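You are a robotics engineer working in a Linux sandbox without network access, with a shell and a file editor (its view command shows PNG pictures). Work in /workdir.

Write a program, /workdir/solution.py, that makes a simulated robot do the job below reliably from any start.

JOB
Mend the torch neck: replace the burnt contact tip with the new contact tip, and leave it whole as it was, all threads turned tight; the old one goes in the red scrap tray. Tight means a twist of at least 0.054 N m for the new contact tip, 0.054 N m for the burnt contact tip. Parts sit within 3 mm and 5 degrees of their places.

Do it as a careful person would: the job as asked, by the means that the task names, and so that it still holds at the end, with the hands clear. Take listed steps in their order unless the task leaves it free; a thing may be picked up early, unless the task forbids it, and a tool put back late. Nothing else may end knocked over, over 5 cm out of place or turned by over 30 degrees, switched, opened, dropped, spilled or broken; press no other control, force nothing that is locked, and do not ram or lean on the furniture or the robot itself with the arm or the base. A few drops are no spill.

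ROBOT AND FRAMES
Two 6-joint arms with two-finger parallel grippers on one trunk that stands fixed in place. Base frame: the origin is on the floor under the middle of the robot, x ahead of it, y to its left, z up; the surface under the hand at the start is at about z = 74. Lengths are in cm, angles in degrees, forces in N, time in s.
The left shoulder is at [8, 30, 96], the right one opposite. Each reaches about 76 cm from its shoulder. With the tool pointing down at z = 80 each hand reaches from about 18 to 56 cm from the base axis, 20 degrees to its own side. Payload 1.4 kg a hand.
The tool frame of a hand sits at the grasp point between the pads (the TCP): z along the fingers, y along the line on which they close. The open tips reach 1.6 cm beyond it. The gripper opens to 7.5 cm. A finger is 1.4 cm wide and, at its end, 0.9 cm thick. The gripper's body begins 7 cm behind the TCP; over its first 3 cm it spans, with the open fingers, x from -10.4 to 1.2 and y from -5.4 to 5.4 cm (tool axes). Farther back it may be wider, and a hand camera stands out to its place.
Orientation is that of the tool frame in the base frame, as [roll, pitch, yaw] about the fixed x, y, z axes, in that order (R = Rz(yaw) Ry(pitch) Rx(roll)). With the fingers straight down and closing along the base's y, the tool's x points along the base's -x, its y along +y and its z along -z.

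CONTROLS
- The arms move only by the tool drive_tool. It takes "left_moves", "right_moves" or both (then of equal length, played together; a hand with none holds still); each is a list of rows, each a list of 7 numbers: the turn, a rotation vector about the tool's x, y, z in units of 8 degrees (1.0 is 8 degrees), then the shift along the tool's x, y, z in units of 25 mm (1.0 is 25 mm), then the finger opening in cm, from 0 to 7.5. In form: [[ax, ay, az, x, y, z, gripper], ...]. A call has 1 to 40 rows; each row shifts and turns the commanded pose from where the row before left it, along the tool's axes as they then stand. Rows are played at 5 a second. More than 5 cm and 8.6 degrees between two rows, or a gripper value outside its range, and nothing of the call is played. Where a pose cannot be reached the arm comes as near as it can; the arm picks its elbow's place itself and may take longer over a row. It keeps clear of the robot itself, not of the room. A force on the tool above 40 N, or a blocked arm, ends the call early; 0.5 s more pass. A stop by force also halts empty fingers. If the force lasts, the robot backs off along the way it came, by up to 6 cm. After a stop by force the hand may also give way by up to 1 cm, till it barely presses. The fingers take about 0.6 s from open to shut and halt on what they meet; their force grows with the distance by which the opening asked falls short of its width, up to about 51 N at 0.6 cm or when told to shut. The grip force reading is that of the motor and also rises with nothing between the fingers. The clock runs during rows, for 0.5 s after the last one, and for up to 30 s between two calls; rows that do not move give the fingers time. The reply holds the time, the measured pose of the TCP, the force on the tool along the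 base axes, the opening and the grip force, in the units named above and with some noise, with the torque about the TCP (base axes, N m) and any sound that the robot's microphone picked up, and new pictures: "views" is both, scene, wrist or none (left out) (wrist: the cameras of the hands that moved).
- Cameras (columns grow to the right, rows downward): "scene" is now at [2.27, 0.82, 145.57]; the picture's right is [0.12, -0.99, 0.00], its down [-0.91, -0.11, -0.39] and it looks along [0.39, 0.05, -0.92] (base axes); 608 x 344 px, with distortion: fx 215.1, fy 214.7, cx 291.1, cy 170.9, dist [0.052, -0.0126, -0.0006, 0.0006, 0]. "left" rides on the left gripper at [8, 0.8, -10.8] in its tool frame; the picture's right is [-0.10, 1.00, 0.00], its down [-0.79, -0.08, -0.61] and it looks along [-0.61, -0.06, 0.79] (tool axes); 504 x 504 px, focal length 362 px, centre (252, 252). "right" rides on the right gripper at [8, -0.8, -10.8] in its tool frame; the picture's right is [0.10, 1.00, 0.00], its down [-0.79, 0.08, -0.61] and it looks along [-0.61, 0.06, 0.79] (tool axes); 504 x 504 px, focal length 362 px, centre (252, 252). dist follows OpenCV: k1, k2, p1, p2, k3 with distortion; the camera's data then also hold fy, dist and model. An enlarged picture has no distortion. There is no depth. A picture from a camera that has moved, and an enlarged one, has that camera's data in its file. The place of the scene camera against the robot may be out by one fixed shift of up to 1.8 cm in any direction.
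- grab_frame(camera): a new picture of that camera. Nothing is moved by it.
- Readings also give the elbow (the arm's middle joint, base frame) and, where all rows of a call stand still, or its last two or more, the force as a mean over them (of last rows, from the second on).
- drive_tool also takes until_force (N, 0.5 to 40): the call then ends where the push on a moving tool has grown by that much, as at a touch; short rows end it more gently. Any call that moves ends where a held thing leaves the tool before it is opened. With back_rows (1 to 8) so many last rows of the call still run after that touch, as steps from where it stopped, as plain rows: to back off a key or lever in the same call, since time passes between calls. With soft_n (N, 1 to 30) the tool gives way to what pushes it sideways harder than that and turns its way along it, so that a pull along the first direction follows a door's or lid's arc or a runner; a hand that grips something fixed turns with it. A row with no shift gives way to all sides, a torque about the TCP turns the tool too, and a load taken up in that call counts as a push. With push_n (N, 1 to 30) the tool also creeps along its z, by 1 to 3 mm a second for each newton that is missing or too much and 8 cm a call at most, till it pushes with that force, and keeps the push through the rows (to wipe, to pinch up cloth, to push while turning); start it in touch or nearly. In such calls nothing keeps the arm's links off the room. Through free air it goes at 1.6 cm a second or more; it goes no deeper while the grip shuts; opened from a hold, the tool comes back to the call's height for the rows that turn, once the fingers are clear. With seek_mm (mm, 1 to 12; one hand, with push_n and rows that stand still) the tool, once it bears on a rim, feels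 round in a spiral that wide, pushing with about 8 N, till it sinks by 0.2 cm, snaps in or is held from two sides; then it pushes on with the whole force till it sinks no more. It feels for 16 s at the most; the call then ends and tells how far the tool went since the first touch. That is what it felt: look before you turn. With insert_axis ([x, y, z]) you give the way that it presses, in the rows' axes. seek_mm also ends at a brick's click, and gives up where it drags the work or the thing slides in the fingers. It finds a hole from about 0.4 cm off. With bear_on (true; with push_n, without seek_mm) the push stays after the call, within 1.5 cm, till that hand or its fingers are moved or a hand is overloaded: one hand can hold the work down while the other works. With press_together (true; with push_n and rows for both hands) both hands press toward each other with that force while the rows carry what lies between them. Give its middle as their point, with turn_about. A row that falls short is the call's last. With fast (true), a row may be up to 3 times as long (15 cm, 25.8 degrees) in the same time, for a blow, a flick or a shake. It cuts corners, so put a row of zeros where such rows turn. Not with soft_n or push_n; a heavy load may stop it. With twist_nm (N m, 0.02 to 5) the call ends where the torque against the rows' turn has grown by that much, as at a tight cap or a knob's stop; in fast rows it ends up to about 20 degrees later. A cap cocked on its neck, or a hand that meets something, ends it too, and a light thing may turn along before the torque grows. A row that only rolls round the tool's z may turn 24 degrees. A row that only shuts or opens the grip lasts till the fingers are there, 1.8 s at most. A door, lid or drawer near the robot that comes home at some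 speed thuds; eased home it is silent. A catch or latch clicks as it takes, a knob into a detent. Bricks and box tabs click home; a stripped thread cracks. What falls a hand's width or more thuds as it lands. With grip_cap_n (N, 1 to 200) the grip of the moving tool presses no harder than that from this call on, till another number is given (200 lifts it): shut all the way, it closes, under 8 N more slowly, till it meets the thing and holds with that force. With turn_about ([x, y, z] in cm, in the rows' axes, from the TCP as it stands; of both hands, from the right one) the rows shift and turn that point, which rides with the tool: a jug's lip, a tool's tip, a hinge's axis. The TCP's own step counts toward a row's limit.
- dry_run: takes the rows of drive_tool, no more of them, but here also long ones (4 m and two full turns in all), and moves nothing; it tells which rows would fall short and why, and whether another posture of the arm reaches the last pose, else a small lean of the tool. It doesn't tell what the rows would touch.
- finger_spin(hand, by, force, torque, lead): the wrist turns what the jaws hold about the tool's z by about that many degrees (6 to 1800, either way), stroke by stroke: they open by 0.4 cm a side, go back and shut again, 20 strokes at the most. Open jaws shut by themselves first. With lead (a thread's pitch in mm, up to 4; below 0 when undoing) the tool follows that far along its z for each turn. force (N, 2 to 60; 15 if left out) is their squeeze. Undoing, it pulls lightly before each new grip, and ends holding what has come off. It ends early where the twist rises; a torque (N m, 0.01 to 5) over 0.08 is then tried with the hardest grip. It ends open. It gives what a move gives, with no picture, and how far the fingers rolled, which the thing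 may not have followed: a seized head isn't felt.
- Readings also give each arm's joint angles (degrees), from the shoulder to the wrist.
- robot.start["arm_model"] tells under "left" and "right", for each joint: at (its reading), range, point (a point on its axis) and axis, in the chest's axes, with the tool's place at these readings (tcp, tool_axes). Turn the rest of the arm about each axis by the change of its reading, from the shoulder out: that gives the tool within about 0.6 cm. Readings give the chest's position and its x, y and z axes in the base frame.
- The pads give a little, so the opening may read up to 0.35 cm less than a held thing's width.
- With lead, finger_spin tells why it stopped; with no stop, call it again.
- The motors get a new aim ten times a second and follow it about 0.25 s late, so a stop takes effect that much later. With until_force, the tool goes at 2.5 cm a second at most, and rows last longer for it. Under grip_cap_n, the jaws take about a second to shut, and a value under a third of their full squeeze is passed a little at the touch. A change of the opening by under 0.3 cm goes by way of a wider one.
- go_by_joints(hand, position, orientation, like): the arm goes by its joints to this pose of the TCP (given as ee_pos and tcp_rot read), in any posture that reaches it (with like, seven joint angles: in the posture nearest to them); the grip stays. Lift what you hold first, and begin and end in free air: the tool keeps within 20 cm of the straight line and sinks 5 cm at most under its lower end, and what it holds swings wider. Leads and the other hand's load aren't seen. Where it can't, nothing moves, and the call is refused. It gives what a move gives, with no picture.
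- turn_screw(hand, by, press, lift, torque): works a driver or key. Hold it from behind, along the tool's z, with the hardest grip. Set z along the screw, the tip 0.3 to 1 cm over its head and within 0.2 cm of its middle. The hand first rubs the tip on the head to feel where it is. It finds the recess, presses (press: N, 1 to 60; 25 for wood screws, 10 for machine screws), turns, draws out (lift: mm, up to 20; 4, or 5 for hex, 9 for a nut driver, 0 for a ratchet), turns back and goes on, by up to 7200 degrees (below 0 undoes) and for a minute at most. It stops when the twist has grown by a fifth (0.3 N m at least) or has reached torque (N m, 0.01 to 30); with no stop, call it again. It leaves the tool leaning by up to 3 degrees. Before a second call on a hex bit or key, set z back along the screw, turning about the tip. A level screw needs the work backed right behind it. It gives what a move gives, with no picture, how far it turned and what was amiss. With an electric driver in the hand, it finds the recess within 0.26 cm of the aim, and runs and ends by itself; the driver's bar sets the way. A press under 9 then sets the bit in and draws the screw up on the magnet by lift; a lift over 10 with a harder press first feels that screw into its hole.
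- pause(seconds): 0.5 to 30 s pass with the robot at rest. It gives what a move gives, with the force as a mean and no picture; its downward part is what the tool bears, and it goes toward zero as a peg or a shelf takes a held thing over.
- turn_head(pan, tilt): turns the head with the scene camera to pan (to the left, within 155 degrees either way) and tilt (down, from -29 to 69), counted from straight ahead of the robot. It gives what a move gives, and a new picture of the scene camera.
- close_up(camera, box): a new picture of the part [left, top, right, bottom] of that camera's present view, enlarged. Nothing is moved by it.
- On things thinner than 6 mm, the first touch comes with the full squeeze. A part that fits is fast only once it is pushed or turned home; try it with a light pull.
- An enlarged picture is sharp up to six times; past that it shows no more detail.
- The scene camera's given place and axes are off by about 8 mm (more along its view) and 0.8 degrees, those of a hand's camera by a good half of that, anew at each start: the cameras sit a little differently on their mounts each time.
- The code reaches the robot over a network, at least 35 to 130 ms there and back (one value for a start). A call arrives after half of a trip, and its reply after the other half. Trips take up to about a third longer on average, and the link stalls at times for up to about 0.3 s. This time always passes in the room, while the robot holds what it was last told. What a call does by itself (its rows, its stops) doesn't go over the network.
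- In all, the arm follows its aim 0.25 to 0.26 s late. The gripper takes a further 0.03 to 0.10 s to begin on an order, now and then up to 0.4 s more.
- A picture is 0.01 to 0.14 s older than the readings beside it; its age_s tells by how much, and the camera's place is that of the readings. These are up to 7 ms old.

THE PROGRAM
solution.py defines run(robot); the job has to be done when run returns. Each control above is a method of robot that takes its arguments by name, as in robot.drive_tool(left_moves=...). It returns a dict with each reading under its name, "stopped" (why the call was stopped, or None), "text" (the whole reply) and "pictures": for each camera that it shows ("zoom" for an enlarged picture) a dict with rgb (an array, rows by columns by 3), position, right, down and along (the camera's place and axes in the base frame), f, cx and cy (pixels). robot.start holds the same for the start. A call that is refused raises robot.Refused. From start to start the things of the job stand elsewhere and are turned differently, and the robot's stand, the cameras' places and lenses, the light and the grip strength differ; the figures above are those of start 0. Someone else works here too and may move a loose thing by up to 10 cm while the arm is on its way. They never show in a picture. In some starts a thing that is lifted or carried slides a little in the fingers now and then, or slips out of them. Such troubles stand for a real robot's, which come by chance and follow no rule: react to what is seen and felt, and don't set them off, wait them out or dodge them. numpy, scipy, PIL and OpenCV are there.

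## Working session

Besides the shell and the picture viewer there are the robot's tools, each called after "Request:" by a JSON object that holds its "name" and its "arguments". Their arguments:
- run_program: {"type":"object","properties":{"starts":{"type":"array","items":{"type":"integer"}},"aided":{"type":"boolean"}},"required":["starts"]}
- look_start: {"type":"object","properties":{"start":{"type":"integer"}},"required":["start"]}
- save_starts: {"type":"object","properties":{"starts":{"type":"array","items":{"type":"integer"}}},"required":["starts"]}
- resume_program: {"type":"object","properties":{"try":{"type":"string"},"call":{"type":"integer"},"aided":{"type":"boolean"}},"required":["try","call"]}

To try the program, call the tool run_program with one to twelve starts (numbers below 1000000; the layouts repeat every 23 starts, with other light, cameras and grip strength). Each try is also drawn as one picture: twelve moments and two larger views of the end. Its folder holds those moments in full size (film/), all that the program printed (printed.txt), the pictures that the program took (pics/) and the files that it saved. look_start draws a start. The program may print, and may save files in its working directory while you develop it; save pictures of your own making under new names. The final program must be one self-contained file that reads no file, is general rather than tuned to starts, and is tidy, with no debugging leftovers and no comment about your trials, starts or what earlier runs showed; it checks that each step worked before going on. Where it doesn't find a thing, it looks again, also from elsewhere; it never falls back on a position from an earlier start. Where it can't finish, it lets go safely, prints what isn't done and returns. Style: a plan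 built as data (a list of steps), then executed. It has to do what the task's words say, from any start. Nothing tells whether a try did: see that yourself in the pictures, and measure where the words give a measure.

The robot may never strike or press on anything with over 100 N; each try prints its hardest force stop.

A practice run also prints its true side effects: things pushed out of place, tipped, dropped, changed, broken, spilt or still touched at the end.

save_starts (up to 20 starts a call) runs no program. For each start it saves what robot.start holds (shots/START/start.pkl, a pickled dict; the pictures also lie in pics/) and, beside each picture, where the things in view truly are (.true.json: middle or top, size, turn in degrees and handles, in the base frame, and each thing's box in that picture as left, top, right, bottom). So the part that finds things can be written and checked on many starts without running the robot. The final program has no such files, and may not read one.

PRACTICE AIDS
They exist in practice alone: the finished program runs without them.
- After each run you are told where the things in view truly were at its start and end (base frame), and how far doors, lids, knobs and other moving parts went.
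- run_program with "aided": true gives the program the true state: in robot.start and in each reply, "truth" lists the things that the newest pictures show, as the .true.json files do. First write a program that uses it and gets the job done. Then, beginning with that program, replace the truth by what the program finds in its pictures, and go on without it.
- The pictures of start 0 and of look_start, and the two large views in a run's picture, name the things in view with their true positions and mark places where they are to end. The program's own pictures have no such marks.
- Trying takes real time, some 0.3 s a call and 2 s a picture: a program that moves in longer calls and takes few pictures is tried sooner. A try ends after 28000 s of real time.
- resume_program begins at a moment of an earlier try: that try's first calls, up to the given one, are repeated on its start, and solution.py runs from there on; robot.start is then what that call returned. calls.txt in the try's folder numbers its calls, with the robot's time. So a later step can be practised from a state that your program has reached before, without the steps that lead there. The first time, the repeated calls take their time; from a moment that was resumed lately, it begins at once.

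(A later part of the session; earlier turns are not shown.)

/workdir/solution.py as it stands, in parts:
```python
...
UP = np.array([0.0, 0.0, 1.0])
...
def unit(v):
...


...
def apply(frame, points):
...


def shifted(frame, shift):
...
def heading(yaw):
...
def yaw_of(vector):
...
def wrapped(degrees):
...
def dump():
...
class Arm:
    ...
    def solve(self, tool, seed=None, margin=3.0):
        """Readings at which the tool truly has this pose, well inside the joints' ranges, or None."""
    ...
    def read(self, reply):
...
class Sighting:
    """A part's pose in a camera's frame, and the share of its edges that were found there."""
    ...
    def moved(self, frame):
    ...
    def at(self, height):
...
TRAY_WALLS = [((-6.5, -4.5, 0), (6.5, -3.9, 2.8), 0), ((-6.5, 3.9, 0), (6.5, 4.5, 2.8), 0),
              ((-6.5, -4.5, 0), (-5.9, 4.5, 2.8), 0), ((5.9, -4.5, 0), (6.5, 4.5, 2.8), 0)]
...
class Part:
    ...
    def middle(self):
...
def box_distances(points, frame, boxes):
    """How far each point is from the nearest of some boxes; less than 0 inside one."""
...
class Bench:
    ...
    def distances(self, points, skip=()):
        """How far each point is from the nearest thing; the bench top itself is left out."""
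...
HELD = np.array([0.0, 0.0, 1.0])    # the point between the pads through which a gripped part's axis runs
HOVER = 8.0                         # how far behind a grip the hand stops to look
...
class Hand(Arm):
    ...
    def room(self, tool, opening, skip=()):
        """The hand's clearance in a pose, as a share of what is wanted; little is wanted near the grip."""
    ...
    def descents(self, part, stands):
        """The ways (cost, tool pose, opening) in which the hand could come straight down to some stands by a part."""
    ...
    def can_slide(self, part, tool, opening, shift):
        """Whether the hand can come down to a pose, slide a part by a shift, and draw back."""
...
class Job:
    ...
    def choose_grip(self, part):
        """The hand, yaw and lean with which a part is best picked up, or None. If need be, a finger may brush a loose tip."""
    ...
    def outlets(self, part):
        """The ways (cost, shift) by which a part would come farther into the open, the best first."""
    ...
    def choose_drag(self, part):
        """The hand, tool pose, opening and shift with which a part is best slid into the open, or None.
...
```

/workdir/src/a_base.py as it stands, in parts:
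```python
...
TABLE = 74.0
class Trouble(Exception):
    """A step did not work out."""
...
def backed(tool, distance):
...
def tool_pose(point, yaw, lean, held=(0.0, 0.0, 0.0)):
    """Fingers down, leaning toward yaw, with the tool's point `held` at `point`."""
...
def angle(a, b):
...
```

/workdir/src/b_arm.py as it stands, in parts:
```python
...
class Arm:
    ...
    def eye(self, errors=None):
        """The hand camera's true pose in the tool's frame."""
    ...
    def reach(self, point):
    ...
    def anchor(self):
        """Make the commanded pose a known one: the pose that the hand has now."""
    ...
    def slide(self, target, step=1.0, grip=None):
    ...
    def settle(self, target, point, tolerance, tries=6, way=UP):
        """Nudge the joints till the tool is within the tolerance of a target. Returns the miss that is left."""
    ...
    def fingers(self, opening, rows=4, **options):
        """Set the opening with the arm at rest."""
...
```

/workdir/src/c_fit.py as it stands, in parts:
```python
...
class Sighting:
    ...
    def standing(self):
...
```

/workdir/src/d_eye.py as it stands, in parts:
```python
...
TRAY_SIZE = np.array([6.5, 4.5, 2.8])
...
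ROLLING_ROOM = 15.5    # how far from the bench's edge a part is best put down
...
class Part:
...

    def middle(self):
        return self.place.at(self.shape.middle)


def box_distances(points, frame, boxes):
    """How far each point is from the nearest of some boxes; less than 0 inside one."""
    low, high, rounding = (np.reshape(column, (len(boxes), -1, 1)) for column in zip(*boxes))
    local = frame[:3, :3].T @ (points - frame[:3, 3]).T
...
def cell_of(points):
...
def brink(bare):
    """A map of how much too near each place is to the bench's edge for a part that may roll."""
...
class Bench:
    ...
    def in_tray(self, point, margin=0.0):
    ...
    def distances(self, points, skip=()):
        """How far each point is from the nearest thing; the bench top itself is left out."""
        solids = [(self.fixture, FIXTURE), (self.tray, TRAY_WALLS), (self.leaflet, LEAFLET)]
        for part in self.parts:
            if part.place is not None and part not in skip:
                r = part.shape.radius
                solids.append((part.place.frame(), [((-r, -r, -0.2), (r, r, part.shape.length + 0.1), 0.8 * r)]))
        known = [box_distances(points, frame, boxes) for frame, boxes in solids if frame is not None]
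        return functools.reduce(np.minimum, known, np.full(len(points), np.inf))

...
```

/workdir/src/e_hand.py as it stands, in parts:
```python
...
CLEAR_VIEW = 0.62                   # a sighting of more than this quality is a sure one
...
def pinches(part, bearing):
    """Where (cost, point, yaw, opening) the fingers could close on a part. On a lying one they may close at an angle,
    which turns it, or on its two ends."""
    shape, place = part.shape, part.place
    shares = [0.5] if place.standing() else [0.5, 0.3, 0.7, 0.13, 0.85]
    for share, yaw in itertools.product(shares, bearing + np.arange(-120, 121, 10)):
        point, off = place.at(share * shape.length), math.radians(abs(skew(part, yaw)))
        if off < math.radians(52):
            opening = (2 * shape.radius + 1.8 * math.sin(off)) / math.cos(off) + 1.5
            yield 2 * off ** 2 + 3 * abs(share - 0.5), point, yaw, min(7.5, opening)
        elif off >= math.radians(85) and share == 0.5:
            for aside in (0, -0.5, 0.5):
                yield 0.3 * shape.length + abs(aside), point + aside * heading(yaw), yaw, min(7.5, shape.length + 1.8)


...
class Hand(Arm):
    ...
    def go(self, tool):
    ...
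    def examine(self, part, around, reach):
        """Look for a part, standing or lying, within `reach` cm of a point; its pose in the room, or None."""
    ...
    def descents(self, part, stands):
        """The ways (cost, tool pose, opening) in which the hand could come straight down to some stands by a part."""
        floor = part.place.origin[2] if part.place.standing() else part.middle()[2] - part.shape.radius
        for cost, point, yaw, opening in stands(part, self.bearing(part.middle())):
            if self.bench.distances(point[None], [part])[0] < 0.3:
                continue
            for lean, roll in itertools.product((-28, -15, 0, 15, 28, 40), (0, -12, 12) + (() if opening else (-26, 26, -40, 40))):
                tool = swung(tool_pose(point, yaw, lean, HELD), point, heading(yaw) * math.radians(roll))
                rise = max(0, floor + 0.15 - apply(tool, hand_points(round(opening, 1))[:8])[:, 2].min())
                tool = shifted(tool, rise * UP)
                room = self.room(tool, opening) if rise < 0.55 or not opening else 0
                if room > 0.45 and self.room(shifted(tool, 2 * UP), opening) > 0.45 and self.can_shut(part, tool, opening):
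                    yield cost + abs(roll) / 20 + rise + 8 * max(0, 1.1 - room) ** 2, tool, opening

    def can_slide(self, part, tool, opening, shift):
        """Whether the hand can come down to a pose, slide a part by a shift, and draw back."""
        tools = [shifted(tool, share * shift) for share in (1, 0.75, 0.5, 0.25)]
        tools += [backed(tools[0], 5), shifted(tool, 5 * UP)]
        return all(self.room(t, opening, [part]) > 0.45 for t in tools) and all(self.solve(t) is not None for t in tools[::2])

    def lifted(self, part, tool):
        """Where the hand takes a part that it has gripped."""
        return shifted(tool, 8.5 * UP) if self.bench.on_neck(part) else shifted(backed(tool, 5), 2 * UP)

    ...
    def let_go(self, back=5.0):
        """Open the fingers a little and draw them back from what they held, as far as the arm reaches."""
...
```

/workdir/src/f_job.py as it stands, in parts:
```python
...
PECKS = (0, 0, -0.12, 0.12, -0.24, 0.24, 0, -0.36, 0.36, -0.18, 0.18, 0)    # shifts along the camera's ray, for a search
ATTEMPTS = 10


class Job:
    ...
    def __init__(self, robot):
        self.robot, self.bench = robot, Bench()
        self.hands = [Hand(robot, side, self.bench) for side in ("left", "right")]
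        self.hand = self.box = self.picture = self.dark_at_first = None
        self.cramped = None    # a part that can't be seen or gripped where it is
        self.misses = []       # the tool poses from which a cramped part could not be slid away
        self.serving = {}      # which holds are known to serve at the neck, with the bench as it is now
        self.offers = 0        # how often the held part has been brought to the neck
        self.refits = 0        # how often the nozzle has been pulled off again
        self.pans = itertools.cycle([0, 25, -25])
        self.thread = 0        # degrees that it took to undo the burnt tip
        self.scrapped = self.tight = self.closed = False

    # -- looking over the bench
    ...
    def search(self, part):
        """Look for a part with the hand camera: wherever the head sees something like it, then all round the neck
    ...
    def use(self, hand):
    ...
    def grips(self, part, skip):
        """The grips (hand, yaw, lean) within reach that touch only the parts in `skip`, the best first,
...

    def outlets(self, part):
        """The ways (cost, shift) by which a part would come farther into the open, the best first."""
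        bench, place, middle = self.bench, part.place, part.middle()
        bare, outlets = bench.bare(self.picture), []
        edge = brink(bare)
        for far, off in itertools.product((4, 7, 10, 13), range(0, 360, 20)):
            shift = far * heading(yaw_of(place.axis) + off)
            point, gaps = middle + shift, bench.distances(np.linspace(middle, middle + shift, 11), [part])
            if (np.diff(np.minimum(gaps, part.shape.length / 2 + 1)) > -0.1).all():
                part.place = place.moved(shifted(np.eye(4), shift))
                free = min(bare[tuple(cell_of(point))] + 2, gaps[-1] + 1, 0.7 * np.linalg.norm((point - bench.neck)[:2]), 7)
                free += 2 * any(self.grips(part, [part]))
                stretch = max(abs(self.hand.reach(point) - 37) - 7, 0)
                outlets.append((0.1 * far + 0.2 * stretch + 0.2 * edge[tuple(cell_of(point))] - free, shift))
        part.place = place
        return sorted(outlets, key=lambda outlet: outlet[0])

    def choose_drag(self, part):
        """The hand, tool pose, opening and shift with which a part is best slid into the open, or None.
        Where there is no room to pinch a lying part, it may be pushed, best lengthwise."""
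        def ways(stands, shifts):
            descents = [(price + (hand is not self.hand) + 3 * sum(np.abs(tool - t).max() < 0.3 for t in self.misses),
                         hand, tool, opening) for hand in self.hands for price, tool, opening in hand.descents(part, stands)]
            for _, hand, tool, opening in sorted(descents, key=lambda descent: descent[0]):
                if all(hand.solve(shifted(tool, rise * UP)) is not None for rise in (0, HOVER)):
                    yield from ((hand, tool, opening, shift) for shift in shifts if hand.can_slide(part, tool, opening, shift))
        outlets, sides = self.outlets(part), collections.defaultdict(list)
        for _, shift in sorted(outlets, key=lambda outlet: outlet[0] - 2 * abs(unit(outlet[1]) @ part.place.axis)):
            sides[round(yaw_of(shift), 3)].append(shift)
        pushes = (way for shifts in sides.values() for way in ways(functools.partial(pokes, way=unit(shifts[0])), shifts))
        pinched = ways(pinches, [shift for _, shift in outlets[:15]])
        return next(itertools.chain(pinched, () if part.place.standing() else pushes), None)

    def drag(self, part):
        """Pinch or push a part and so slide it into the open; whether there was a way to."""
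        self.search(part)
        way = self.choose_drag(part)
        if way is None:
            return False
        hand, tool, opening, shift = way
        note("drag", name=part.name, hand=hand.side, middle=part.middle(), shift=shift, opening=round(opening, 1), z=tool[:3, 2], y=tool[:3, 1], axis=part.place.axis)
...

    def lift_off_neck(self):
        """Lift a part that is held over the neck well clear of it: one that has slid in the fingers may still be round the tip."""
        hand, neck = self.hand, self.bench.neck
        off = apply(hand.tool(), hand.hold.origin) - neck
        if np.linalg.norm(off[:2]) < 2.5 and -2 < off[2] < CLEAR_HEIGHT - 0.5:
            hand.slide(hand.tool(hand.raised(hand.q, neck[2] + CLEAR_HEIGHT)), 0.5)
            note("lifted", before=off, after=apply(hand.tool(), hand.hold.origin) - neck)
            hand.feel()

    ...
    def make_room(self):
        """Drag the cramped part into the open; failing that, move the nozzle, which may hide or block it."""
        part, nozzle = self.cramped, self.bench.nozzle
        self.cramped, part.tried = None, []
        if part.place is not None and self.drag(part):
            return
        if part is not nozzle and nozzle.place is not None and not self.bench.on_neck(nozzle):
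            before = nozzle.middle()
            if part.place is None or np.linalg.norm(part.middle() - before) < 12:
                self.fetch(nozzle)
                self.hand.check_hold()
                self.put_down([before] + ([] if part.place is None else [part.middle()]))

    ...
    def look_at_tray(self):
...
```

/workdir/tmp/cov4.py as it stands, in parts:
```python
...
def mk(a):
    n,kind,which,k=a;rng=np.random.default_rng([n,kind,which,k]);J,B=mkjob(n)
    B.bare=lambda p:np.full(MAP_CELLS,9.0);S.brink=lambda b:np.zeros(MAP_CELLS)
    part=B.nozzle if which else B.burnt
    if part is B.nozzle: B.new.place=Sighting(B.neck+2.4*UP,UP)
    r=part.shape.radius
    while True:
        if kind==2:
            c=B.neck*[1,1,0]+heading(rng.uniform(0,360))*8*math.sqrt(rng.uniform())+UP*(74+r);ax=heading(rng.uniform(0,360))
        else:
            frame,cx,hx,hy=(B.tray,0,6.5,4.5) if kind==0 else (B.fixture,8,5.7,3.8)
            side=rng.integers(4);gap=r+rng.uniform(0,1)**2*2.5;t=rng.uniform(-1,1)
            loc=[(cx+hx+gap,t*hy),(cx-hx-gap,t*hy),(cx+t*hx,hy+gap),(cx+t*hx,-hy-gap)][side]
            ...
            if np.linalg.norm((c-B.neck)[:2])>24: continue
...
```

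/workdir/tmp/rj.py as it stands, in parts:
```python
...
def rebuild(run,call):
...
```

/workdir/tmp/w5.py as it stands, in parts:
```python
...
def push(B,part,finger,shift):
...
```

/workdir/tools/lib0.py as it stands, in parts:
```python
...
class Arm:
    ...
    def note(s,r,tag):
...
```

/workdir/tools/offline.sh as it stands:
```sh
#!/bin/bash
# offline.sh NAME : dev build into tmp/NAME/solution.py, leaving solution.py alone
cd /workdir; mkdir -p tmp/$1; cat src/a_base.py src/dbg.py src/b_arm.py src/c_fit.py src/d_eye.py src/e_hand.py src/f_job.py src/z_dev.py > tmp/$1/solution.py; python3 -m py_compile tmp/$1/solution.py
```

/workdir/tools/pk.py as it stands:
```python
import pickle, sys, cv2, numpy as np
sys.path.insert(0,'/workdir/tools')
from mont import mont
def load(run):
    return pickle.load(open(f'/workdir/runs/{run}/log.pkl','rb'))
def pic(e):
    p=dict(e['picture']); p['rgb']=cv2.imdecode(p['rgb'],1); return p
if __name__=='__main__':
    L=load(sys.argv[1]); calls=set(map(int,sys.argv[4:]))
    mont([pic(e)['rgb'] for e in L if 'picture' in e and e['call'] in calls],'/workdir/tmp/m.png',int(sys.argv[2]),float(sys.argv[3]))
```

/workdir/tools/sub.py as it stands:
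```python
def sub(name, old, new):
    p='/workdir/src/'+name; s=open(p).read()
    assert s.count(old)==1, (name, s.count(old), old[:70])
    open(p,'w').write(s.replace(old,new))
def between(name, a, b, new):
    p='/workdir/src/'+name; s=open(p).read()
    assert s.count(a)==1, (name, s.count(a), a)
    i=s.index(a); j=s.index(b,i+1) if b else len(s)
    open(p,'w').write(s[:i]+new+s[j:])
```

```bash
cd /workdir && rm -rf tmp/base2 && bash tools/offline.sh base2 && python3 - <<'E'
import sys;sys.path.insert(0,'tools')
from sub import *
sub('e_hand.py','''            yield 2 * off ** 2 + 3 * abs(share - 0.5), point, yaw, min(7.5, opening)
''','''            for aside in (0, -0.6, 0.6):
                yield 2 * off ** 2 + 3 * abs(share - 0.5) + abs(aside), point + aside * heading(yaw + 90), yaw, min(7.5, opening)
''')
E
bash tools/offline.sh dev && cat > tmp/y1.py <<'E'
import sys,os,time;sys.path.insert(0,'/workdir/tmp/'+os.environ['BUILD'])
import solution
sys.path.insert(0,'/workdir/tmp')
from rj import *
np.set_printoptions(precision=2,suppress=True)
for run,call,name in (('061_start313',207,'nozzle'),('061_start315',257,'nozzle'),('061_start326',297,'new'),('060_start325',388,'new')):
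    J,B,L,_=rebuild(run,call)
    e=max((e for e in L if e['kind']=='sight' and e['call']>call-8),key=lambda e:e['found'][2])
    P=getattr(B,name);P.place=Sighting(*e['found']).moved(e['camera'])
    B.burnt.place=Sighting(B.neck+2.4*UP,UP)
    print(run,P.middle(),'in tray frame',apply(np.linalg.inv(B.tray),P.middle()),round(wrapped(yaw_of(P.place.axis)-yaw_of(B.tray[:3,0]))),P.place.quality)
    t=time.time();w=J.choose_drag(P);print('   ',w and (w[0].side,w[1][:3,2],round(w[2],1),w[3]),len(J.outlets(P)),round(time.time()-t),flush=True)
E
cd tmp; BUILD=base2 python3 y1.py > y1a.txt 2>&1 & cd /workdir/tmp; BUILD=dev python3 y1.py; wait; cat y1a.txt
```

```text
061_start313 [29.74  2.9  75.72] in tray frame [-2.85 -0.24  1.72] -69 0.8269493736065838
    None 2 13
061_start315 [44.15 11.46 75.56] in tray frame [ 2.81 -0.78  1.56] -135 0.9055399307690795
    None 1 18
061_start326 [47.66 -2.42 74.64] in tray frame [8.44 2.63 0.64] 125 0.8678771798028969
    None 15 25
060_start325 [45.29  6.08 74.81] in tray frame [ 6.98 -4.04  0.81] -83 0.6770596350167029
    None 17 29
061_start313 [29.74  2.9  75.72] in tray frame [-2.85 -0.24  1.72] -69 0.8269493736065838
    None 2 7
061_start315 [44.15 11.46 75.56] in tray frame [ 2.81 -0.78  1.56] -135 0.9055399307690795
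    None 1 15
061_start326 [47.66 -2.42 74.64] in tray frame [8.44 2.63 0.64] 125 0.8678771798028969
    None 15 22
060_start325 [45.29  6.08 74.81] in tray frame [ 6.98 -4.04  0.81] -83 0.6770596350167029
    None 17 28
```

```bash
cd /workdir/tmp && cat > y2.py <<'E'
import sys,os,time;sys.path.insert(0,'/workdir/tmp/'+os.environ['BUILD'])
import solution
sys.path.insert(0,'/workdir/tmp')
from rj import *
np.set_printoptions(precision=2,suppress=True)
for run,call,name in (('061_start313',207,'nozzle'),('061_start315',257,'nozzle')):
    J,B,L,_=rebuild(run,call)
    e=max((e for e in L if e['kind']=='sight' and e['call']>call-8),key=lambda e:e['found'][2])
    P=getattr(B,name);P.place=Sighting(*e['found']).moved(e['camera'])
    B.burnt.place=Sighting(B.neck+2.4*UP,UP)
    Ti=np.linalg.inv(B.tray)
    O=J.outlets(P);print(run,[Ti[:3,:3]@s for c,s in O], 'tray',B.tray[:3,3],yaw_of(B.tray[:3,0]),'neck',B.neck)
    for h in J.hands:
        D=list(h.descents(P,pinches));print(h.side,len(D),'solvable',sum(all(h.solve(shifted(t,r*UP)) is not None for r in (0,HOVER)) for c,t,o in D))
        for c,t,o in sorted(D,key=lambda d:d[0])[:5]: print('  ',round(c,2),apply(Ti,apply(t,HELD)),Ti[:3,:3]@t[:3,2],Ti[:3,:3]@t[:3,1],round(o,1),round(h.room(t,o),2),[h.can_slide(P,t,o,s) for c,s in O])
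E
BUILD=dev python3 y2.py; grep TRUE ../runs/061_start313/log.txt | grep "tray\|nozzle" | tail -4;  grep TRUE ../runs/061_start315/log.txt | grep "tray\|nozzle" | tail -4
```

```text
061_start313 [array([ 3.95, -0.65,  0.  ]), array([3.93, 0.74, 0.  ])] tray [29.5   5.75 74.  ] 90.0 neck [39.26  3.43 84.4 ]
left 7 solvable 1
   3.07 [-2.38 -1.49  1.99] [-0.02 -0.5  -0.86] [ 0.92  0.33 -0.21] 4.0 0.66 [False, False]
   4.72 [-2.38 -1.49  1.88] [-0.28  0.18 -0.94] [-0.92 -0.33  0.21] 4.0 0.45 [False, False]
   4.76 [-2.38 -1.49  2.05] [ 0.06 -0.66 -0.75] [ 0.92  0.33 -0.21] 4.0 0.47 [False, False]
   5.08 [-1.86 -1.19  2.08] [ 0.18 -0.64 -0.75] [ 0.85  0.48 -0.21] 4.3 0.5 [False, False]
   5.19 [-1.79 -1.59  2.21] [-0.27 -0.6  -0.75] [ 0.96 -0.18 -0.21] 5.5 0.56 [False, False]
right 8 solvable 0
   3.19 [-2.38 -1.49  1.99] [ 0.01 -0.5  -0.86] [ 0.9   0.38 -0.21] 4.0 0.64 [False, False]
   4.76 [-2.38 -1.49  2.05] [ 0.1  -0.65 -0.75] [ 0.9   0.38 -0.21] 4.0 0.47 [False, False]
   4.82 [-2.02 -2.45  2.12] [-0.13 -0.65 -0.75] [ 0.98  0.05 -0.21] 4.7 0.54 [False, False]
   5.14 [-1.79 -1.56  2.18] [-0.24 -0.62 -0.75] [ 0.97 -0.13 -0.21] 5.3 0.55 [False, False]
   5.27 [-1.79 -1.56  2.12] [-0.24 -0.44 -0.86] [ 0.97 -0.13 -0.21] 5.3 0.53 [False, False]
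061_start315 [array([-3.98, -0.36,  0.  ])] tray [41.5  10.25 74.  ] 40.0 neck [ 35.63 -11.43  84.4 ]
left 6 solvable 5
   4.22 [ 2.84 -0.75  1.83] [ 0.46  0.19 -0.86] [-0.68  0.7  -0.21] 4.0 0.45 [False]
   5.27 [ 1.27 -1.66  2.11] [ 0.09 -0.66 -0.75] [ 0.97 -0.1   0.21] 6.1 0.6 [False]
   5.29 [ 1.27 -1.66  2.05] [ 0.13 -0.49 -0.86] [ 0.97 -0.1   0.21] 6.1 0.59 [False]
   5.47 [ 1.29 -1.56  2.03] [-0.02 -0.66 -0.75] [ 0.94 -0.27  0.21] 5.3 0.52 [False]
   5.6 [ 1.29 -1.56  1.96] [ 0.05 -0.5  -0.86] [ 0.94 -0.27  0.21] 5.3 0.5 [False]
right 6 solvable 4
   5.07 [ 1.28 -1.6   2.06] [ 0.02 -0.66 -0.75] [ 0.95 -0.21  0.21] 5.6 0.58 [False]
   5.15 [ 1.28 -1.6   2.  ] [ 0.08 -0.5  -0.86] [ 0.95 -0.21  0.21] 5.6 0.57 [False]
   5.34 [ 1.28 -1.6   1.89] [ 0.14 -0.3  -0.94] [ 0.95 -0.21  0.21] 5.6 0.53 [False]
   5.98 [ 1.14 -2.46  1.99] [ 0.21  0.25 -0.94] [-0.98  0.04 -0.21] 6.5 0.51 [False]
   6.21 [ 1.27 -1.7   2.09] [ 0.2   0.46 -0.86] [-0.98  0.04 -0.21] 6.5 0.51 [False]
#189   TRUE gas nozzle [26.9, -9.2, 81.4] tilt 89 yaw 83.0
#191   TRUE gas nozzle [35.1, 4.5, 89.5] tilt 52 yaw 21.0
#192   TRUE gas nozzle [30.4, 1.3, 75.7] tilt 90 yaw -72.0
#192   TRUE red scrap tray [30.2, 4.2, 75.4] tilt 0 yaw 94.0
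#241   TRUE gas nozzle [42.9, -20.6, 76.6] tilt 91 yaw 115.0
#242   TRUE gas nozzle [44.1, -20.1, 81.4] tilt 91 yaw 114.0
#244   TRUE gas nozzle [35.7, -10.0, 91.3] tilt 68 yaw 90.0
#245   TRUE gas nozzle [45.6, 10.1, 75.6] tilt 90 yaw -6.0
```

```bash
cd /workdir/tmp && python3 - <<'E'
s=open('cov4.py').read()
s=s.replace("""        if kind==2:
""","""        if kind==3:
            c=apply(B.tray,[rng.uniform(-5.9,5.9),rng.uniform(-3.9,3.9),r+.4]);ax=heading(rng.uniform(0,360))
            P=Sighting(c-ax*part.shape.length/2,ax)
            if B.distances(np.array([P.at(h) for h in np.linspace(r*.6,part.shape.length-r*.6,8)])).min()>r*.9:break
            continue
        elif kind==2:
""")
open('cov4.py','w').write(s)
E
cat > y3.py <<'E'
import sys,os;sys.path.insert(0,'/workdir/tmp/'+os.environ['BUILD'])
import solution
from cov4 import *
import pickle
def npinch(J,part):
    return sum(all(h.solve(shifted(t,r*UP)) is not None for r in (0,HOVER)) for h in J.hands for c,t,o in h.descents(part,pinches))
def one(a):
    J,B,part,loc=mk(a)
    if a[1]==3: loc=(apply(np.linalg.inv(B.tray),part.middle())[:2].round(1).tolist(),round(wrapped(yaw_of(part.place.axis)-yaw_of(B.tray[:3,0]))))
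    if J.choose_grip(part): return a,loc,'grip'
    n=npinch(J,part);best=None
    if a[1]<3 and not n:
        T=B.tray
        if B.distances(part.middle()[None],[part])[0]>0 and box_distances(part.middle()[None],T,TRAY_WALLS)[0]<7:
            B.tray=shifted(T,4*unit((T[:3,3]-part.middle())*(1-UP)));best=('tray moved',npinch(J,part))
    return a,loc,n,best
if __name__=='__main__':
    A=[r[0] for r in pickle.load(open('w5a.pkl','rb')) if r[2]!='ok']+[(n,3,w,0) for n in range(23) for w in (0,1)]
    for r in mp.Pool(2).imap(one,A,1): print(['tray','plate','neck','IN'][r[0][1]],['tip','nozzle'][r[0][2]],r[0][0],*r[1:],flush=True)
E
time BUILD=dev timeout 560 python3 y3.py
```

```text
plate tip 0 ([11.4, 5.2], 168) 0 ('tray moved', 4)
tray tip 1 ([11.5, 7.6], -83) 0 ('tray moved', 540)
tray tip 2 ([18.2, 4.3], 176) 0 ('tray moved', 292)
plate tip 2 ([-0.1, -2.2], -67) 0 None
plate tip 4 ([1.2, -2.7], -84) 0 None
tray tip 6 ([17.3, 4.9], 17) 0 ('tray moved', 192)
tray tip 7 ([15.4, 17.6], -11) 0 ('tray moved', 28)
plate tip 7 ([13.6, 5.0], 7) 0 ('tray moved', 13)
neck tip 8 ([0.3, 3.6], 44) 0 None
plate tip 9 ([-0.1, 2.8], 74) 0 None
tray nozzle 13 ([19.1, 4.5], -4) 0 ('tray moved', 766)
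plate tip 20 ([11.8, 5.4], 172) 0 ('tray moved', 7)
plate tip 0 ([9.6, 4.5], -5) 0 ('tray moved', 0)
neck tip 0 ([-0.6, -4.9], 151) 0 None
plate tip 3 ([1.6, -2.7], 92) 0 ('tray moved', 0)
plate tip 4 ([1.4, -2.5], 108) 0 None
neck tip 4 ([-0.5, -5.0], 46) 0 None
tray nozzle 6 ([19.2, 3.4], 9) 0 ('tray moved', 814)
plate tip 6 ([1.7, -3.4], -90) 5 None
tray tip 7 ([16.6, 5.1], 1) 0 ('tray moved', 82)
plate tip 7 ([9.8, 4.5], -2) 0 ('tray moved', 0)
tray tip 8 ([13.4, 4.7], 169) 0 ('tray moved', 9)
tray tip 11 ([16.3, 4.8], 169) 0 ('tray moved', 99)
tray nozzle 11 ([11.1, 10.0], -87) 0 ('tray moved', 8)
tray tip 12 ([-10.9, 17.7], 172) 0 ('tray moved', 21)
tray nozzle 13 ([18.6, 3.8], -175) 0 ('tray moved', 738)
tray tip 14 ([-1.9, 2.4], -153) 0 ('tray moved', 3)
tray tip 17 ([15.6, 16.1], 5) 0 ('tray moved', 99)
plate tip 17 ([0.2, -2.4], 93) 1 None
tray tip 18 ([11.0, 7.1], -77) 0 ('tray moved', 450)
tray tip 19 ([15.2, 15.6], 180) 0 ('tray moved', 107)
plate tip 19 ([1.6, -2.2], 95) 0 None
tray tip 20 ([20.0, 5.4], -1) 0 ('tray moved', 613)
plate tip 20 ([1.5, 1.4], -88) 0 None
tray tip 21 ([11.5, 8.3], 94) 0 ('tray moved', 459)
tray tip 22 ([-2.5, -0.2], 16) 0 ('tray moved', 9)
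neck tip 22 ([-0.7, 1.3], 20) 0 ('tray moved', 2)
neck tip 4 ([-6.4, 0.1], 56) 0 ('tray moved', 3)
neck tip 17 ([-0.8, -0.7], 45) 0 None
neck tip 4 ([-0.4, 1.9], -84) 0 ('tray moved', 4)
neck tip 17 ([-0.2, -4.9], 175) 1 None
IN tip 0 ([-1.9, -1.7], -22) 4 None
IN nozzle 0 ([-0.7, 1.6], -168) 0 None
IN tip 1 ([0.2, 0.5], -54) 227 None
IN nozzle 1 ([0.7, 0.1], 174) 72 None
IN tip 2 ([-1.7, -0.2], -76) 74 None
IN nozzle 2 ([-3.2, -0.1], 111) 1 None
IN tip 3 ([-0.8, -2.6], -174) 0 None
IN nozzle 3 ([1.0, -0.3], -117) grip
IN tip 4 ([1.7, -1.7], 146) 20 None
IN nozzle 4 ([0.0, 0.8], 134) grip
IN tip 5 ([-3.7, 0.2], 132) 8 None
IN nozzle 5 ([1.1, 0.9], -148) 92 None
IN tip 6 ([-0.1, -1.1], -54) 235 None
IN nozzle 6 ([2.1, -1.0], 34) 12 None
IN tip 7 ([3.0, -0.6], 20) 30 None
IN nozzle 7 ([-1.7, 0.1], -19) 39 None
IN tip 8 ([-2.2, -0.9], -146) 46 None
IN nozzle 8 ([1.1, -0.9], -147) 9 None
IN tip 9 ([1.6, -0.3], -37) grip
IN nozzle 9 ([-0.2, -1.4], 26) 37 None
IN tip 10 ([0.7, 0.3], 161) grip
IN nozzle 10 ([-1.7, 1.6], -174) 0 None
IN tip 11 ([-0.8, -3.1], 3) 0 None
IN nozzle 11 ([-1.2, -0.0], -18) 11 None
IN tip 12 ([-3.0, -0.4], 10) 33 None
IN nozzle 12 ([0.8, 0.6], -46) 160 None
IN tip 13 ([2.7, -2.3], 7) 0 None
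IN nozzle 13 ([-1.1, 2.2], 3) 0 None
IN tip 14 ([0.9, -1.6], -149) 17 None
IN nozzle 14 ([0.3, 0.2], 107) grip
IN tip 15 ([1.7, 2.5], 3) 0 None
IN nozzle 15 ([-0.9, 0.4], 62) grip
IN tip 16 ([-1.6, 1.9], 134) 79 None
IN nozzle 16 ([-0.9, 0.4], 176) 61 None
IN tip 17 ([-1.2, 1.0], 120) 14 None
IN nozzle 17 ([-1.8, -0.3], 0) 60 None
IN tip 18 ([3.1, -1.3], 56) 0 None
IN nozzle 18 ([-0.2, -1.6], 12) 0 None
IN tip 19 ([-0.2, -0.1], -66) 15 None
IN nozzle 19 ([1.0, -0.9], -12) 21 None
IN tip 20 ([0.6, 0.4], -25) grip
IN nozzle 20 ([-0.1, 0.1], 1) grip
IN tip 21 ([-0.5, -2.0], 156) 0 None
IN nozzle 21 ([0.3, 2.2], 169) 0 None
IN tip 22 ([1.4, -1.1], 168) 9 None
IN nozzle 22 ([0.5, 0.2], -66) 108 None
real	2m57.098s
user	5m46.307s
sys	0m0.157s
```

```bash
cd /workdir && cp -r src bak/src_c13a && python3 - <<'E'
import sys;sys.path.insert(0,'tools')
from sub import *
sub('d_eye.py','''    def middle(self):
        return self.place.at(self.shape.middle)
''','''    def middle(self):
        return self.place.at(self.shape.middle)

    def floor(self):
        """The level on which it rests."""
        return self.place.origin[2] if self.place.standing() else self.middle()[2] - self.shape.radius
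''')
sub('d_eye.py','''for frame, boxes in solids if frame is not None]''','''for frame, boxes in solids if frame is not None and boxes not in skip]''')
sub('e_hand.py','''        floor = part.place.origin[2] if part.place.standing() else part.middle()[2] - part.shape.radius
''','')
sub('e_hand.py','''rise = max(0, floor + 0.15 - apply''','''rise = max(0, part.floor() + 0.15 - apply''')
between('e_hand.py','    def can_slide(self','    def lifted(self','''    def can_shift(self, thing, tool, opening, shift):
        """Whether the hand can come down to a pose, take a thing by a shift, at that shift's height, and draw back."""
        end = shifted(tool, shift * (1 - UP))
        stops = [end, backed(end, 5), shifted(tool, 5 * UP), shifted(tool, shift)]
        tools = stops + [shifted(tool, shift * [share, share, 1]) for share in (0.75, 0.5, 0.25)]
        return all(self.room(t, opening, [thing]) > 0.45 for t in tools) and all(self.solve(t) is not None for t in stops)

    def shut_at(self, tool):
        """Come straight down to a pose and shut the fingers there."""
        self.anchor()
        self.slide(shifted(tool, 0.5 * UP), 0.5)
        self.settle(tool, HELD, (0.25, 0.2, 0.12, 2.5, 4), 4)
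        if self.grip:
            self.fingers(0, 8)

''')
sub('f_job.py','''ATTEMPTS = 10
''','''HOP = 3.6               # how high a pinched part is lifted over what is in its way
TRAY_SHIFT = 3.2        # how far the tray may be slid aside, once
ATTEMPTS = 10
''')
sub('f_job.py','''        self.misses = []       # the tool poses from which a cramped part could not be slid away
''','''        self.stands = []       # the tool poses from which a cramped part has been reached for
''')
sub('f_job.py','''        self.scrapped = self.tight = self.closed = False
''','''        self.tray_shifted = self.scrapped = self.tight = self.closed = False
''')
between('f_job.py','    def outlets(self','    def lift_off_neck(','''    def outlets(self, part):
        """The ways (cost, shift) by which a part would come farther into the open, the best first.
        The shift rises where the part has to be lifted over something."""
        bench, place, middle = self.bench, part.place, part.middle()
        bare, outlets = bench.bare(self.picture), []
        edge, wide = brink(bare), part.shape.length / 2 + 1
        spine = np.linspace(place.origin, place.at(part.shape.length), 5) + HOP * UP
        for far, off in itertools.product((4, 7, 10, 13), range(0, 360, 20)):
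            shift = far * heading(yaw_of(place.axis) + off)
            point, gaps = middle + shift, bench.distances(np.linspace(middle, middle + shift, 11), [part])
            barred = (np.diff(np.minimum(gaps, wide)) < -0.1).any()
            overhead = bench.distances(np.vstack(np.linspace(spine, spine + shift, 11)), [part]).min()
            if not barred or (gaps[-1] > wide and overhead > part.shape.radius):
                part.place = place.moved(shifted(np.eye(4), shift))
                free = min(bare[tuple(cell_of(point))] + 2, gaps[-1] + 1, 0.7 * np.linalg.norm((point - bench.neck)[:2]), 7)
                free += 2 * any(self.grips(part, [part]))
                stretch = max(abs(self.hand.reach(point) - 37) - 7, 0)
                cost = 0.1 * far + 0.2 * stretch + 0.2 * edge[tuple(cell_of(point))] + 2 * barred - free
                outlets.append((cost, shift + barred * HOP * UP))
        part.place = place
        return sorted(outlets, key=lambda outlet: outlet[0])

    def drags(self, part, stands, shifts):
        """The ways (hand, tool pose, opening, shift) to move a part from one of some stands by one of some shifts."""
        descents = [(price + (hand is not self.hand) + 3 * sum(np.abs(tool - t).max() < 0.3 for t in self.stands),
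                     hand, tool, opening) for hand in self.hands for price, tool, opening in hand.descents(part, stands)]
        for _, hand, tool, opening in sorted(descents, key=lambda descent: descent[0]):
            if all(hand.solve(shifted(tool, rise * UP)) is not None for rise in (0, HOVER)):
                yield from ((hand, tool, opening, shift) for shift in shifts if hand.can_shift(part, tool, opening, shift))

    def pushes(self, part, outlets):
        """The ways to push a lying part to an outlet with shut fingers, best lengthwise."""
        sides = collections.defaultdict(list)
        for _, shift in sorted(outlets, key=lambda outlet: outlet[0] - 2 * abs(unit(outlet[1]) @ part.place.axis)):
            if not shift[2] and not part.place.standing():
                sides[round(yaw_of(shift), 3)].append(shift)
        for shifts in sides.values():
            yield from self.drags(part, functools.partial(pokes, way=unit(shifts[0])), shifts)

    def tray_drags(self, part):
        """The ways (hand, tool pose, opening, shift) to take the tray by its rim and slide it off a part that lies by it."""
        bench, tray = self.bench, self.bench.tray
        corners = apply(tray, TRAY_SIZE * [(1, 1, 0.3), (-1, 1, 0.3), (-1, -1, 0.3), (1, -1, 0.3)])
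        outline = np.vstack(np.linspace(corners, np.roll(corners, 1, 0), 12))
        edge = brink(bench.bare(self.picture))

        def gap(shift):
            return box_distances(part.middle()[None], shifted(tray, shift), TRAY_WALLS)[0]

        def clear(shift):
            gaps = [bench.distances(outline + share * shift, [TRAY_WALLS]).min() for share in (0, 0.5, 1)]
            return min(gaps) > min(gaps[0] - 0.1, 0.6) and edge[tuple(cell_of(tray[:3, 3] + shift))] < ROLLING_ROOM - 8
        if self.tray_shifted or bench.in_tray(part.middle()) or gap(0) > 6:
            return
        shifts = [TRAY_SHIFT * heading(yaw) for yaw in range(0, 360, 20)]
        for shift in sorted((shift for shift in shifts if gap(shift) > gap(0) + 1.5 and clear(shift)), key=gap, reverse=True):
            for hand, lean, side, way in itertools.product((self.hand, *self.hands), (15, 0, 30), range(0, 360, 90), (-90, 90)):
                point = apply(tray, (TRAY_SIZE - 0.2) * heading(side) + (TRAY_SIZE[2] - 0.6) * UP)
                tool = tool_pose(point, yaw_of(tray[:3, 0]) + side + way, lean, HELD)
                if hand.room(tool, 3.4) > 0.6 and hand.solve(shifted(tool, HOVER * UP)) is not None:
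                    if hand.solve(tool) is not None and hand.can_shift(TRAY_WALLS, tool, 3.4, shift):
                        yield hand, tool, 3.4, shift

    def come_over(self, hand, tool, opening):
        self.use(hand)
        hand.fingers(opening, grip_cap_n=15)
        hand.go(shifted(tool, HOVER * UP))

    def drag_tray(self, hand, tool, opening, shift):
        before = self.bench.tray
        note("drag_tray", hand=hand.side, at=apply(np.linalg.inv(before), apply(tool, HELD)), shift=shift, z=tool[:3, 2])
        self.come_over(hand, tool, opening)
        self.look_at_tray()
        if np.linalg.norm((self.bench.tray - before)[:3, 3]) > 1.2:
            raise Trouble("the scrap tray has moved")
        self.tray_shifted = True
        hand.shut_at(tool)
        hand.slide(shifted(tool, shift), 0.3)
        self.bench.tray = shifted(before, shift)
        hand.let_go()

    def drag(self, part, hand, tool, opening, shift):
        """Pinch or push a part and so move it by a shift."""
        note("drag", name=part.name, hand=hand.side, middle=part.middle(), shift=shift, opening=round(opening, 1), z=tool[:3, 2], y=tool[:3, 1], axis=part.place.axis)
        self.come_over(hand, tool, opening)
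        self.stands.append(tool)
        found = hand.examine(part, part.middle(), 3)
        if found is not None and found.quality > CLEAR_VIEW and angle(found.axis, part.place.axis) < 15:
            note("drag_look", by=found.at(part.shape.middle) - part.middle())
            tool, part.place = shifted(tool, (found.at(part.shape.middle) - part.middle()) * (1 - UP)), found
        hand.shut_at(tool)
        if opening and hand.opening < 0.5:
            raise Trouble("the fingers did not close on the %s" % part.name)
        stops = [shift + 0.15 * UP]
        if shift[2]:
            hand.fingers(0, grip_cap_n=200)
            stops = [shift * UP, shift, shift * (1 - UP) + (TABLE - part.floor()) * UP]
        for stop in stops:
            hand.slide(shifted(tool, stop), 0.4)
        part.place = part.place.moved(shifted(np.eye(4), stop))
        hand.let_go()

    def bring_out(self, part):
        """Pinch a part and move it into the open, or else slide the tray off it, or else push it; whether there was a way."""
        self.search(part)
        outlets, drag = self.outlets(part), functools.partial(self.drag, part)
        for act, ways in ((drag, self.drags(part, pinches, [shift for _, shift in outlets[:25]])),
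                          (self.drag_tray, self.tray_drags(part)), (drag, self.pushes(part, outlets))):
            for way in ways:
                act(*way)
                return True
        return False

''')
sub('f_job.py','''        if part.place is not None and self.drag(part):''','''        if part.place is not None and self.bring_out(part):''')
E
grep -n "choose_drag\|can_slide\|\.drag(\|misses" src/*.py tmp/mock.py tmp/smoke.py; cat tmp/mock.py | head -80; cat src/z_wall.py
```

```text
src/b_arm.py:6:SCATTER = np.array([0.12, 0.3, 0.25, 0.2, 0.18, 0.18])   # degrees by which a short move misses
src/e_hand.py:302:        def misses(errors):
src/e_hand.py:312:        result = least_squares(misses, np.zeros(len(ERROR_SIZE)), loss="soft_l1", f_scale=2.0, max_nfev=40)
src/e_hand.py:321:        views, misses, finger_miss, evidence = [], np.zeros(0), 0, {-1: 0, 1: 0}
src/e_hand.py:334:                misses, finger_miss = self.fit_errors(views, fingertips, shape)
src/e_hand.py:335:        if (misses < 3).sum() < 4 or finger_miss > 8:
# a kinematic mock: ideal arms, the head picture of a logged run, and sightings made up from a little world model
import sys;sys.path[:0]=['/workdir/tmp','/workdir/tools','/workdir']
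from pk import *;from off import *
import solution as S, numpy as np, math
from scipy.spatial.transform import Rotation
run=sys.argv[1] if len(sys.argv)>1 else '032_start0';n=int(run.split('start')[1])%23
L=load(run);OV=[pic(e) for e in L if e['kind']=='overview']
class Mock:
    class Refused(Exception): pass
    def __init__(s):
        s.start=start(n);s.r={k:v for k,v in s.start.items() if k not in('pictures','truth')};s.r['text']='';s.r['stopped']=None
        s.arm={h:S.Arm(s,h) for h in('left','right')};s.T={h:a.chain(a.q)[0] for h,a in s.arm.items()};s.calls=0
    def out(s,**p):
        s.calls+=1
        for h,a in s.arm.items():
            T=s.T[h];q=a.invert(T,a.q);a.q=a.q if q is None else q
            s.r[h+'_ee_pos']=T[:3,3].tolist();s.r[h+'_tcp_rot']=Rotation.from_matrix(T[:3,:3]).as_euler('xyz',degrees=True).tolist()
            j=np.zeros(7);j[S.JOINTS]=a.q;s.r[h+'_joint angles']=j.tolist()
        return dict(s.r,pictures=p)
    def drive_tool(s,**k):
        for h in s.arm:
            for r in k.get(h+'_moves',[]):
                s.T[h]=s.T[h]@S.pose(S.turn(np.radians(np.array(r[:3])*8)),np.array(r[3:6])*2.5);s.r[h+'_opening']=max(r[6],s.width())
                a=s.arm[h];q=a.invert(s.T[h],a.q);a.q=a.q if q is None else q
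        return s.out()
    def width(s): return 0
    def go_by_joints(s,hand,position,orientation):
        s.T[hand]=S.pose(Rotation.from_euler('xyz',orientation,degrees=True).as_matrix(),position);return s.out()
    def pause(s,seconds): return s.out()
    def turn_head(s,**k): return s.out(scene=s.start['pictures']['scene'])
    def grab_frame(s,camera): return s.out(**{camera:s.start['pictures'][camera]})
    def close_up(s,camera,box): return s.out(zoom=OV[0] if camera=='scene' else s.start['pictures'][camera])
if __name__=='__main__':
    m=Mock();S.ATTEMPTS=1;S.run(m);print(m.calls,'calls')
    # second pass: pretend that sightings agree with what is expected
    m=Mock();S.ATTEMPTS=3;jobs=[];init=S.Job.__init__
    def I(s,r): init(s,r);jobs.append(s)
    S.Job.__init__=I
    S.Hand.calibrate=lambda s:setattr(s,'calibrated',True)
    S.Hand.sight=lambda s,shape,colour,guess,*a:S.Sighting(guess.origin.copy(),guess.axis,.9)
    S.Hand.examine=lambda s,part,*a:part.place
    S.Hand.check_grip=lambda s,part:None
    S.Job.look_at_tray=lambda s:None
    m.width=lambda:1.2
    free=iter([True]+[False]*99);S.Hand.comes_free=lambda s:next(free)
    S.Job.survey=lambda s,p=None,f=S.Job.survey:f(s,p) if p else None
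    S.Job.feel_in=lambda s,*a,f=S.Job.feel_in,**k:s.bench.neck+3.2*S.UP
    S.Job.stroke=lambda s,*a,f=S.Job.stroke:f(s,*a)*0+.2
    S.run(m);print(m.calls,'calls')
    J=jobs[-1];B=J.bench
    for part in (B.burnt,B.nozzle):
        part.place=S.Sighting(B.neck*[1,1,0]+[-4,-2,74+part.shape.radius],S.heading(-40),.9);J.cramped=part;J.make_room();print('dragged to',part.middle()-B.neck)
    B.new.place=None;J.cramped=B.new;J.make_room();print('moved to',B.nozzle.middle()-B.neck)


# dev set-up: a part is let fall along a wall of the tray or the plate, and fetched again
import random as _random
_W = dict(drops=0, rng=None)
def _part(job): return getattr(job.bench, WHICH)
def _drop(job):
    part, bench = _part(job), job.bench
    job.fetch(part); hand = job.hand; hand.check_hold(); job.lift_off_neck()
    log("HOOK fetched after", _W["drops"])
    if _W["drops"] == DROPS:
        _W["drops"] += 1
        return job.put_down()
    rng = _W["rng"] = _W["rng"] or _random.Random(repr(job.robot.start["left_ee_pos"]) + str(SALT))
    r = part.shape.radius
    for _ in range(600):
        frame, cx, hx, hy = rng.choice([(bench.tray, 0, 6.5, 4.5), (bench.fixture, 8, 5.7, 3.8)])
        side, gap, t = rng.randrange(4), r + rng.uniform(0.3, 1.0), rng.uniform(-0.8, 0.8)
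        loc = [(cx + hx + gap, t * hy), (cx - hx - gap, t * hy), (cx + t * hx, hy + gap), (cx + t * hx, -hy - gap)][side]
        point = apply(frame, [*loc, 0]); yaw = yaw_of(frame[:3, 0]) + (90 if side < 2 else 0) + rng.choice([0, 180])
        if np.linalg.norm((point - bench.neck)[:2]) > 22 or bench.in_tray(point) or bench.distances(point[None] + r * UP)[0] < r: continue
        lean = lean_of(hand.hold) + rng.choice([-1, 1]) * rng.choice([45, 55, 70, 85])
        if not -30 < lean < 62: continue
        tools = [hand.laid(point + h * UP, yaw, lean) for h in (0.3, 1.2, 2.2, 3)]
        tool = next((t for t in tools if hand.room(t, 2 * r + 1.2) > 0.7 and hand.solve(t) is not None and hand.solve(shifted(t, 5 * UP)) is not None), None)
        if tool is None or hand.route(hand.solve(shifted(tool, 5 * UP))) is None: continue
        hand.go(shifted(tool, 5 * UP)); hand.anchor(); hand.slide(tool, 0.5)
        hand.fingers(2 * r + 1.2); hand.part = part.place = None
        hand.slide(shifted(tool, 5 * UP), 0.8)
        _W["drops"] += 1; log("HOOK dropped by", "tray" if cx == 0 else "plate", side, point)
        return job.recover()
    raise Trouble("no place to drop")
PLAN[2:-1] = [PLAN[3], Step("drop", _drop, lambda job: _W["drops"] > DROPS)]
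ATTEMPTS, DROPS, SALT, WHICH = 12, 2, 1, "new"
```

```bash
cd /workdir && sed -i 's/barred = (np.diff/blocked = (np.diff/; s/if not barred or/if not blocked or/; s/+ 2 \* barred - free/+ 2 * blocked - free/; s/shift + barred \* HOP/shift + blocked * HOP/' src/f_job.py && bash tools/offline.sh dev && cd tmp && cat > y4.py <<'E'
import sys,os;sys.path.insert(0,'/workdir/tmp/'+os.environ['BUILD'])
import solution
from w5 import *
def solve_case(J,B,part):
    t=time.time();steps=[];J.search=lambda p:None
    def drag(part,h,tool,o,sh):
        m0=part.middle();J.stands.append(tool)
        if o:
            if abs(tool[:3,1]@part.place.axis)<.95:
                ax=unit(np.cross(tool[:3,1],UP));ax*=np.sign(ax@part.place.axis);part.place=Sighting(m0-ax*part.shape.middle,ax)
            part.place=part.place.moved(shifted(np.eye(4),sh*(1-UP)+(TABLE-part.floor())*UP*bool(sh[2])))
        else: part.place=push(B,part,apply(tool,[0,0,1.3]),sh)
        steps.append(('hop' if sh[2] else 'pinch' if o else 'push',round(np.linalg.norm(sh[:2])),round(float(np.linalg.norm(part.middle()-m0)),1)))
    def drag_tray(h,tool,o,sh):
        J.tray_shifted=True;B.tray=shifted(B.tray,sh);steps.append('tray')
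    J.drag,J.drag_tray=drag,drag_tray
    for _ in range(6):
        if J.choose_grip(part) is not None: return 'ok',steps,round(time.time()-t)
        if not J.bring_out(part): return 'none',steps,round(time.time()-t)
    return ('ok' if J.choose_grip(part) else 'tired'),steps,round(time.time()-t)
def one(a):
    J,B,part,loc=mk(a);return (a,loc,*solve_case(J,B,part))
def real(a):
    from rj import rebuild
    run,call,name=a
    J,B,L,_=rebuild(run,call)
    e=max((e for e in L if e['kind']=='sight' and e['call']>call-8),key=lambda e:e['found'][2])
    P=getattr(B,name);P.place=Sighting(*e['found']).moved(e['camera']);B.burnt.place=Sighting(B.neck+2.4*UP,UP)
    return a,solve_case(J,B,P)
if __name__=='__main__':
    for r in mp.Pool(2).imap(real,(('061_start313',207,'nozzle'),('061_start315',257,'nozzle'),('061_start326',106,'new'),('061_start326',297,'new'),('060_start325',388,'new'),('061_start334',111,'new'))): print(r,flush=True)
    A=[r[0] for r in pickle.load(open('w5a.pkl','rb')) if r[2]!='ok']+[(n,3,w,0) for n in range(23) for w in (0,1)]
    R=[]
    for r in mp.Pool(2).imap(one,A,1):
        R.append(r);pickle.dump(R,open('y4.pkl','wb'));print(['tray','plate','neck','IN'][r[0][1]],['tip','nozzle'][r[0][2]],r[0][0],*r[1:],flush=True)
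    print('finished')
E
BUILD=dev python3 y4.py > y4.txt 2>&1; cat y4.txt
```

```text
Still running in the background as job /tmp/bash_jobs.1000/315793f114ce (pid 10393).
```

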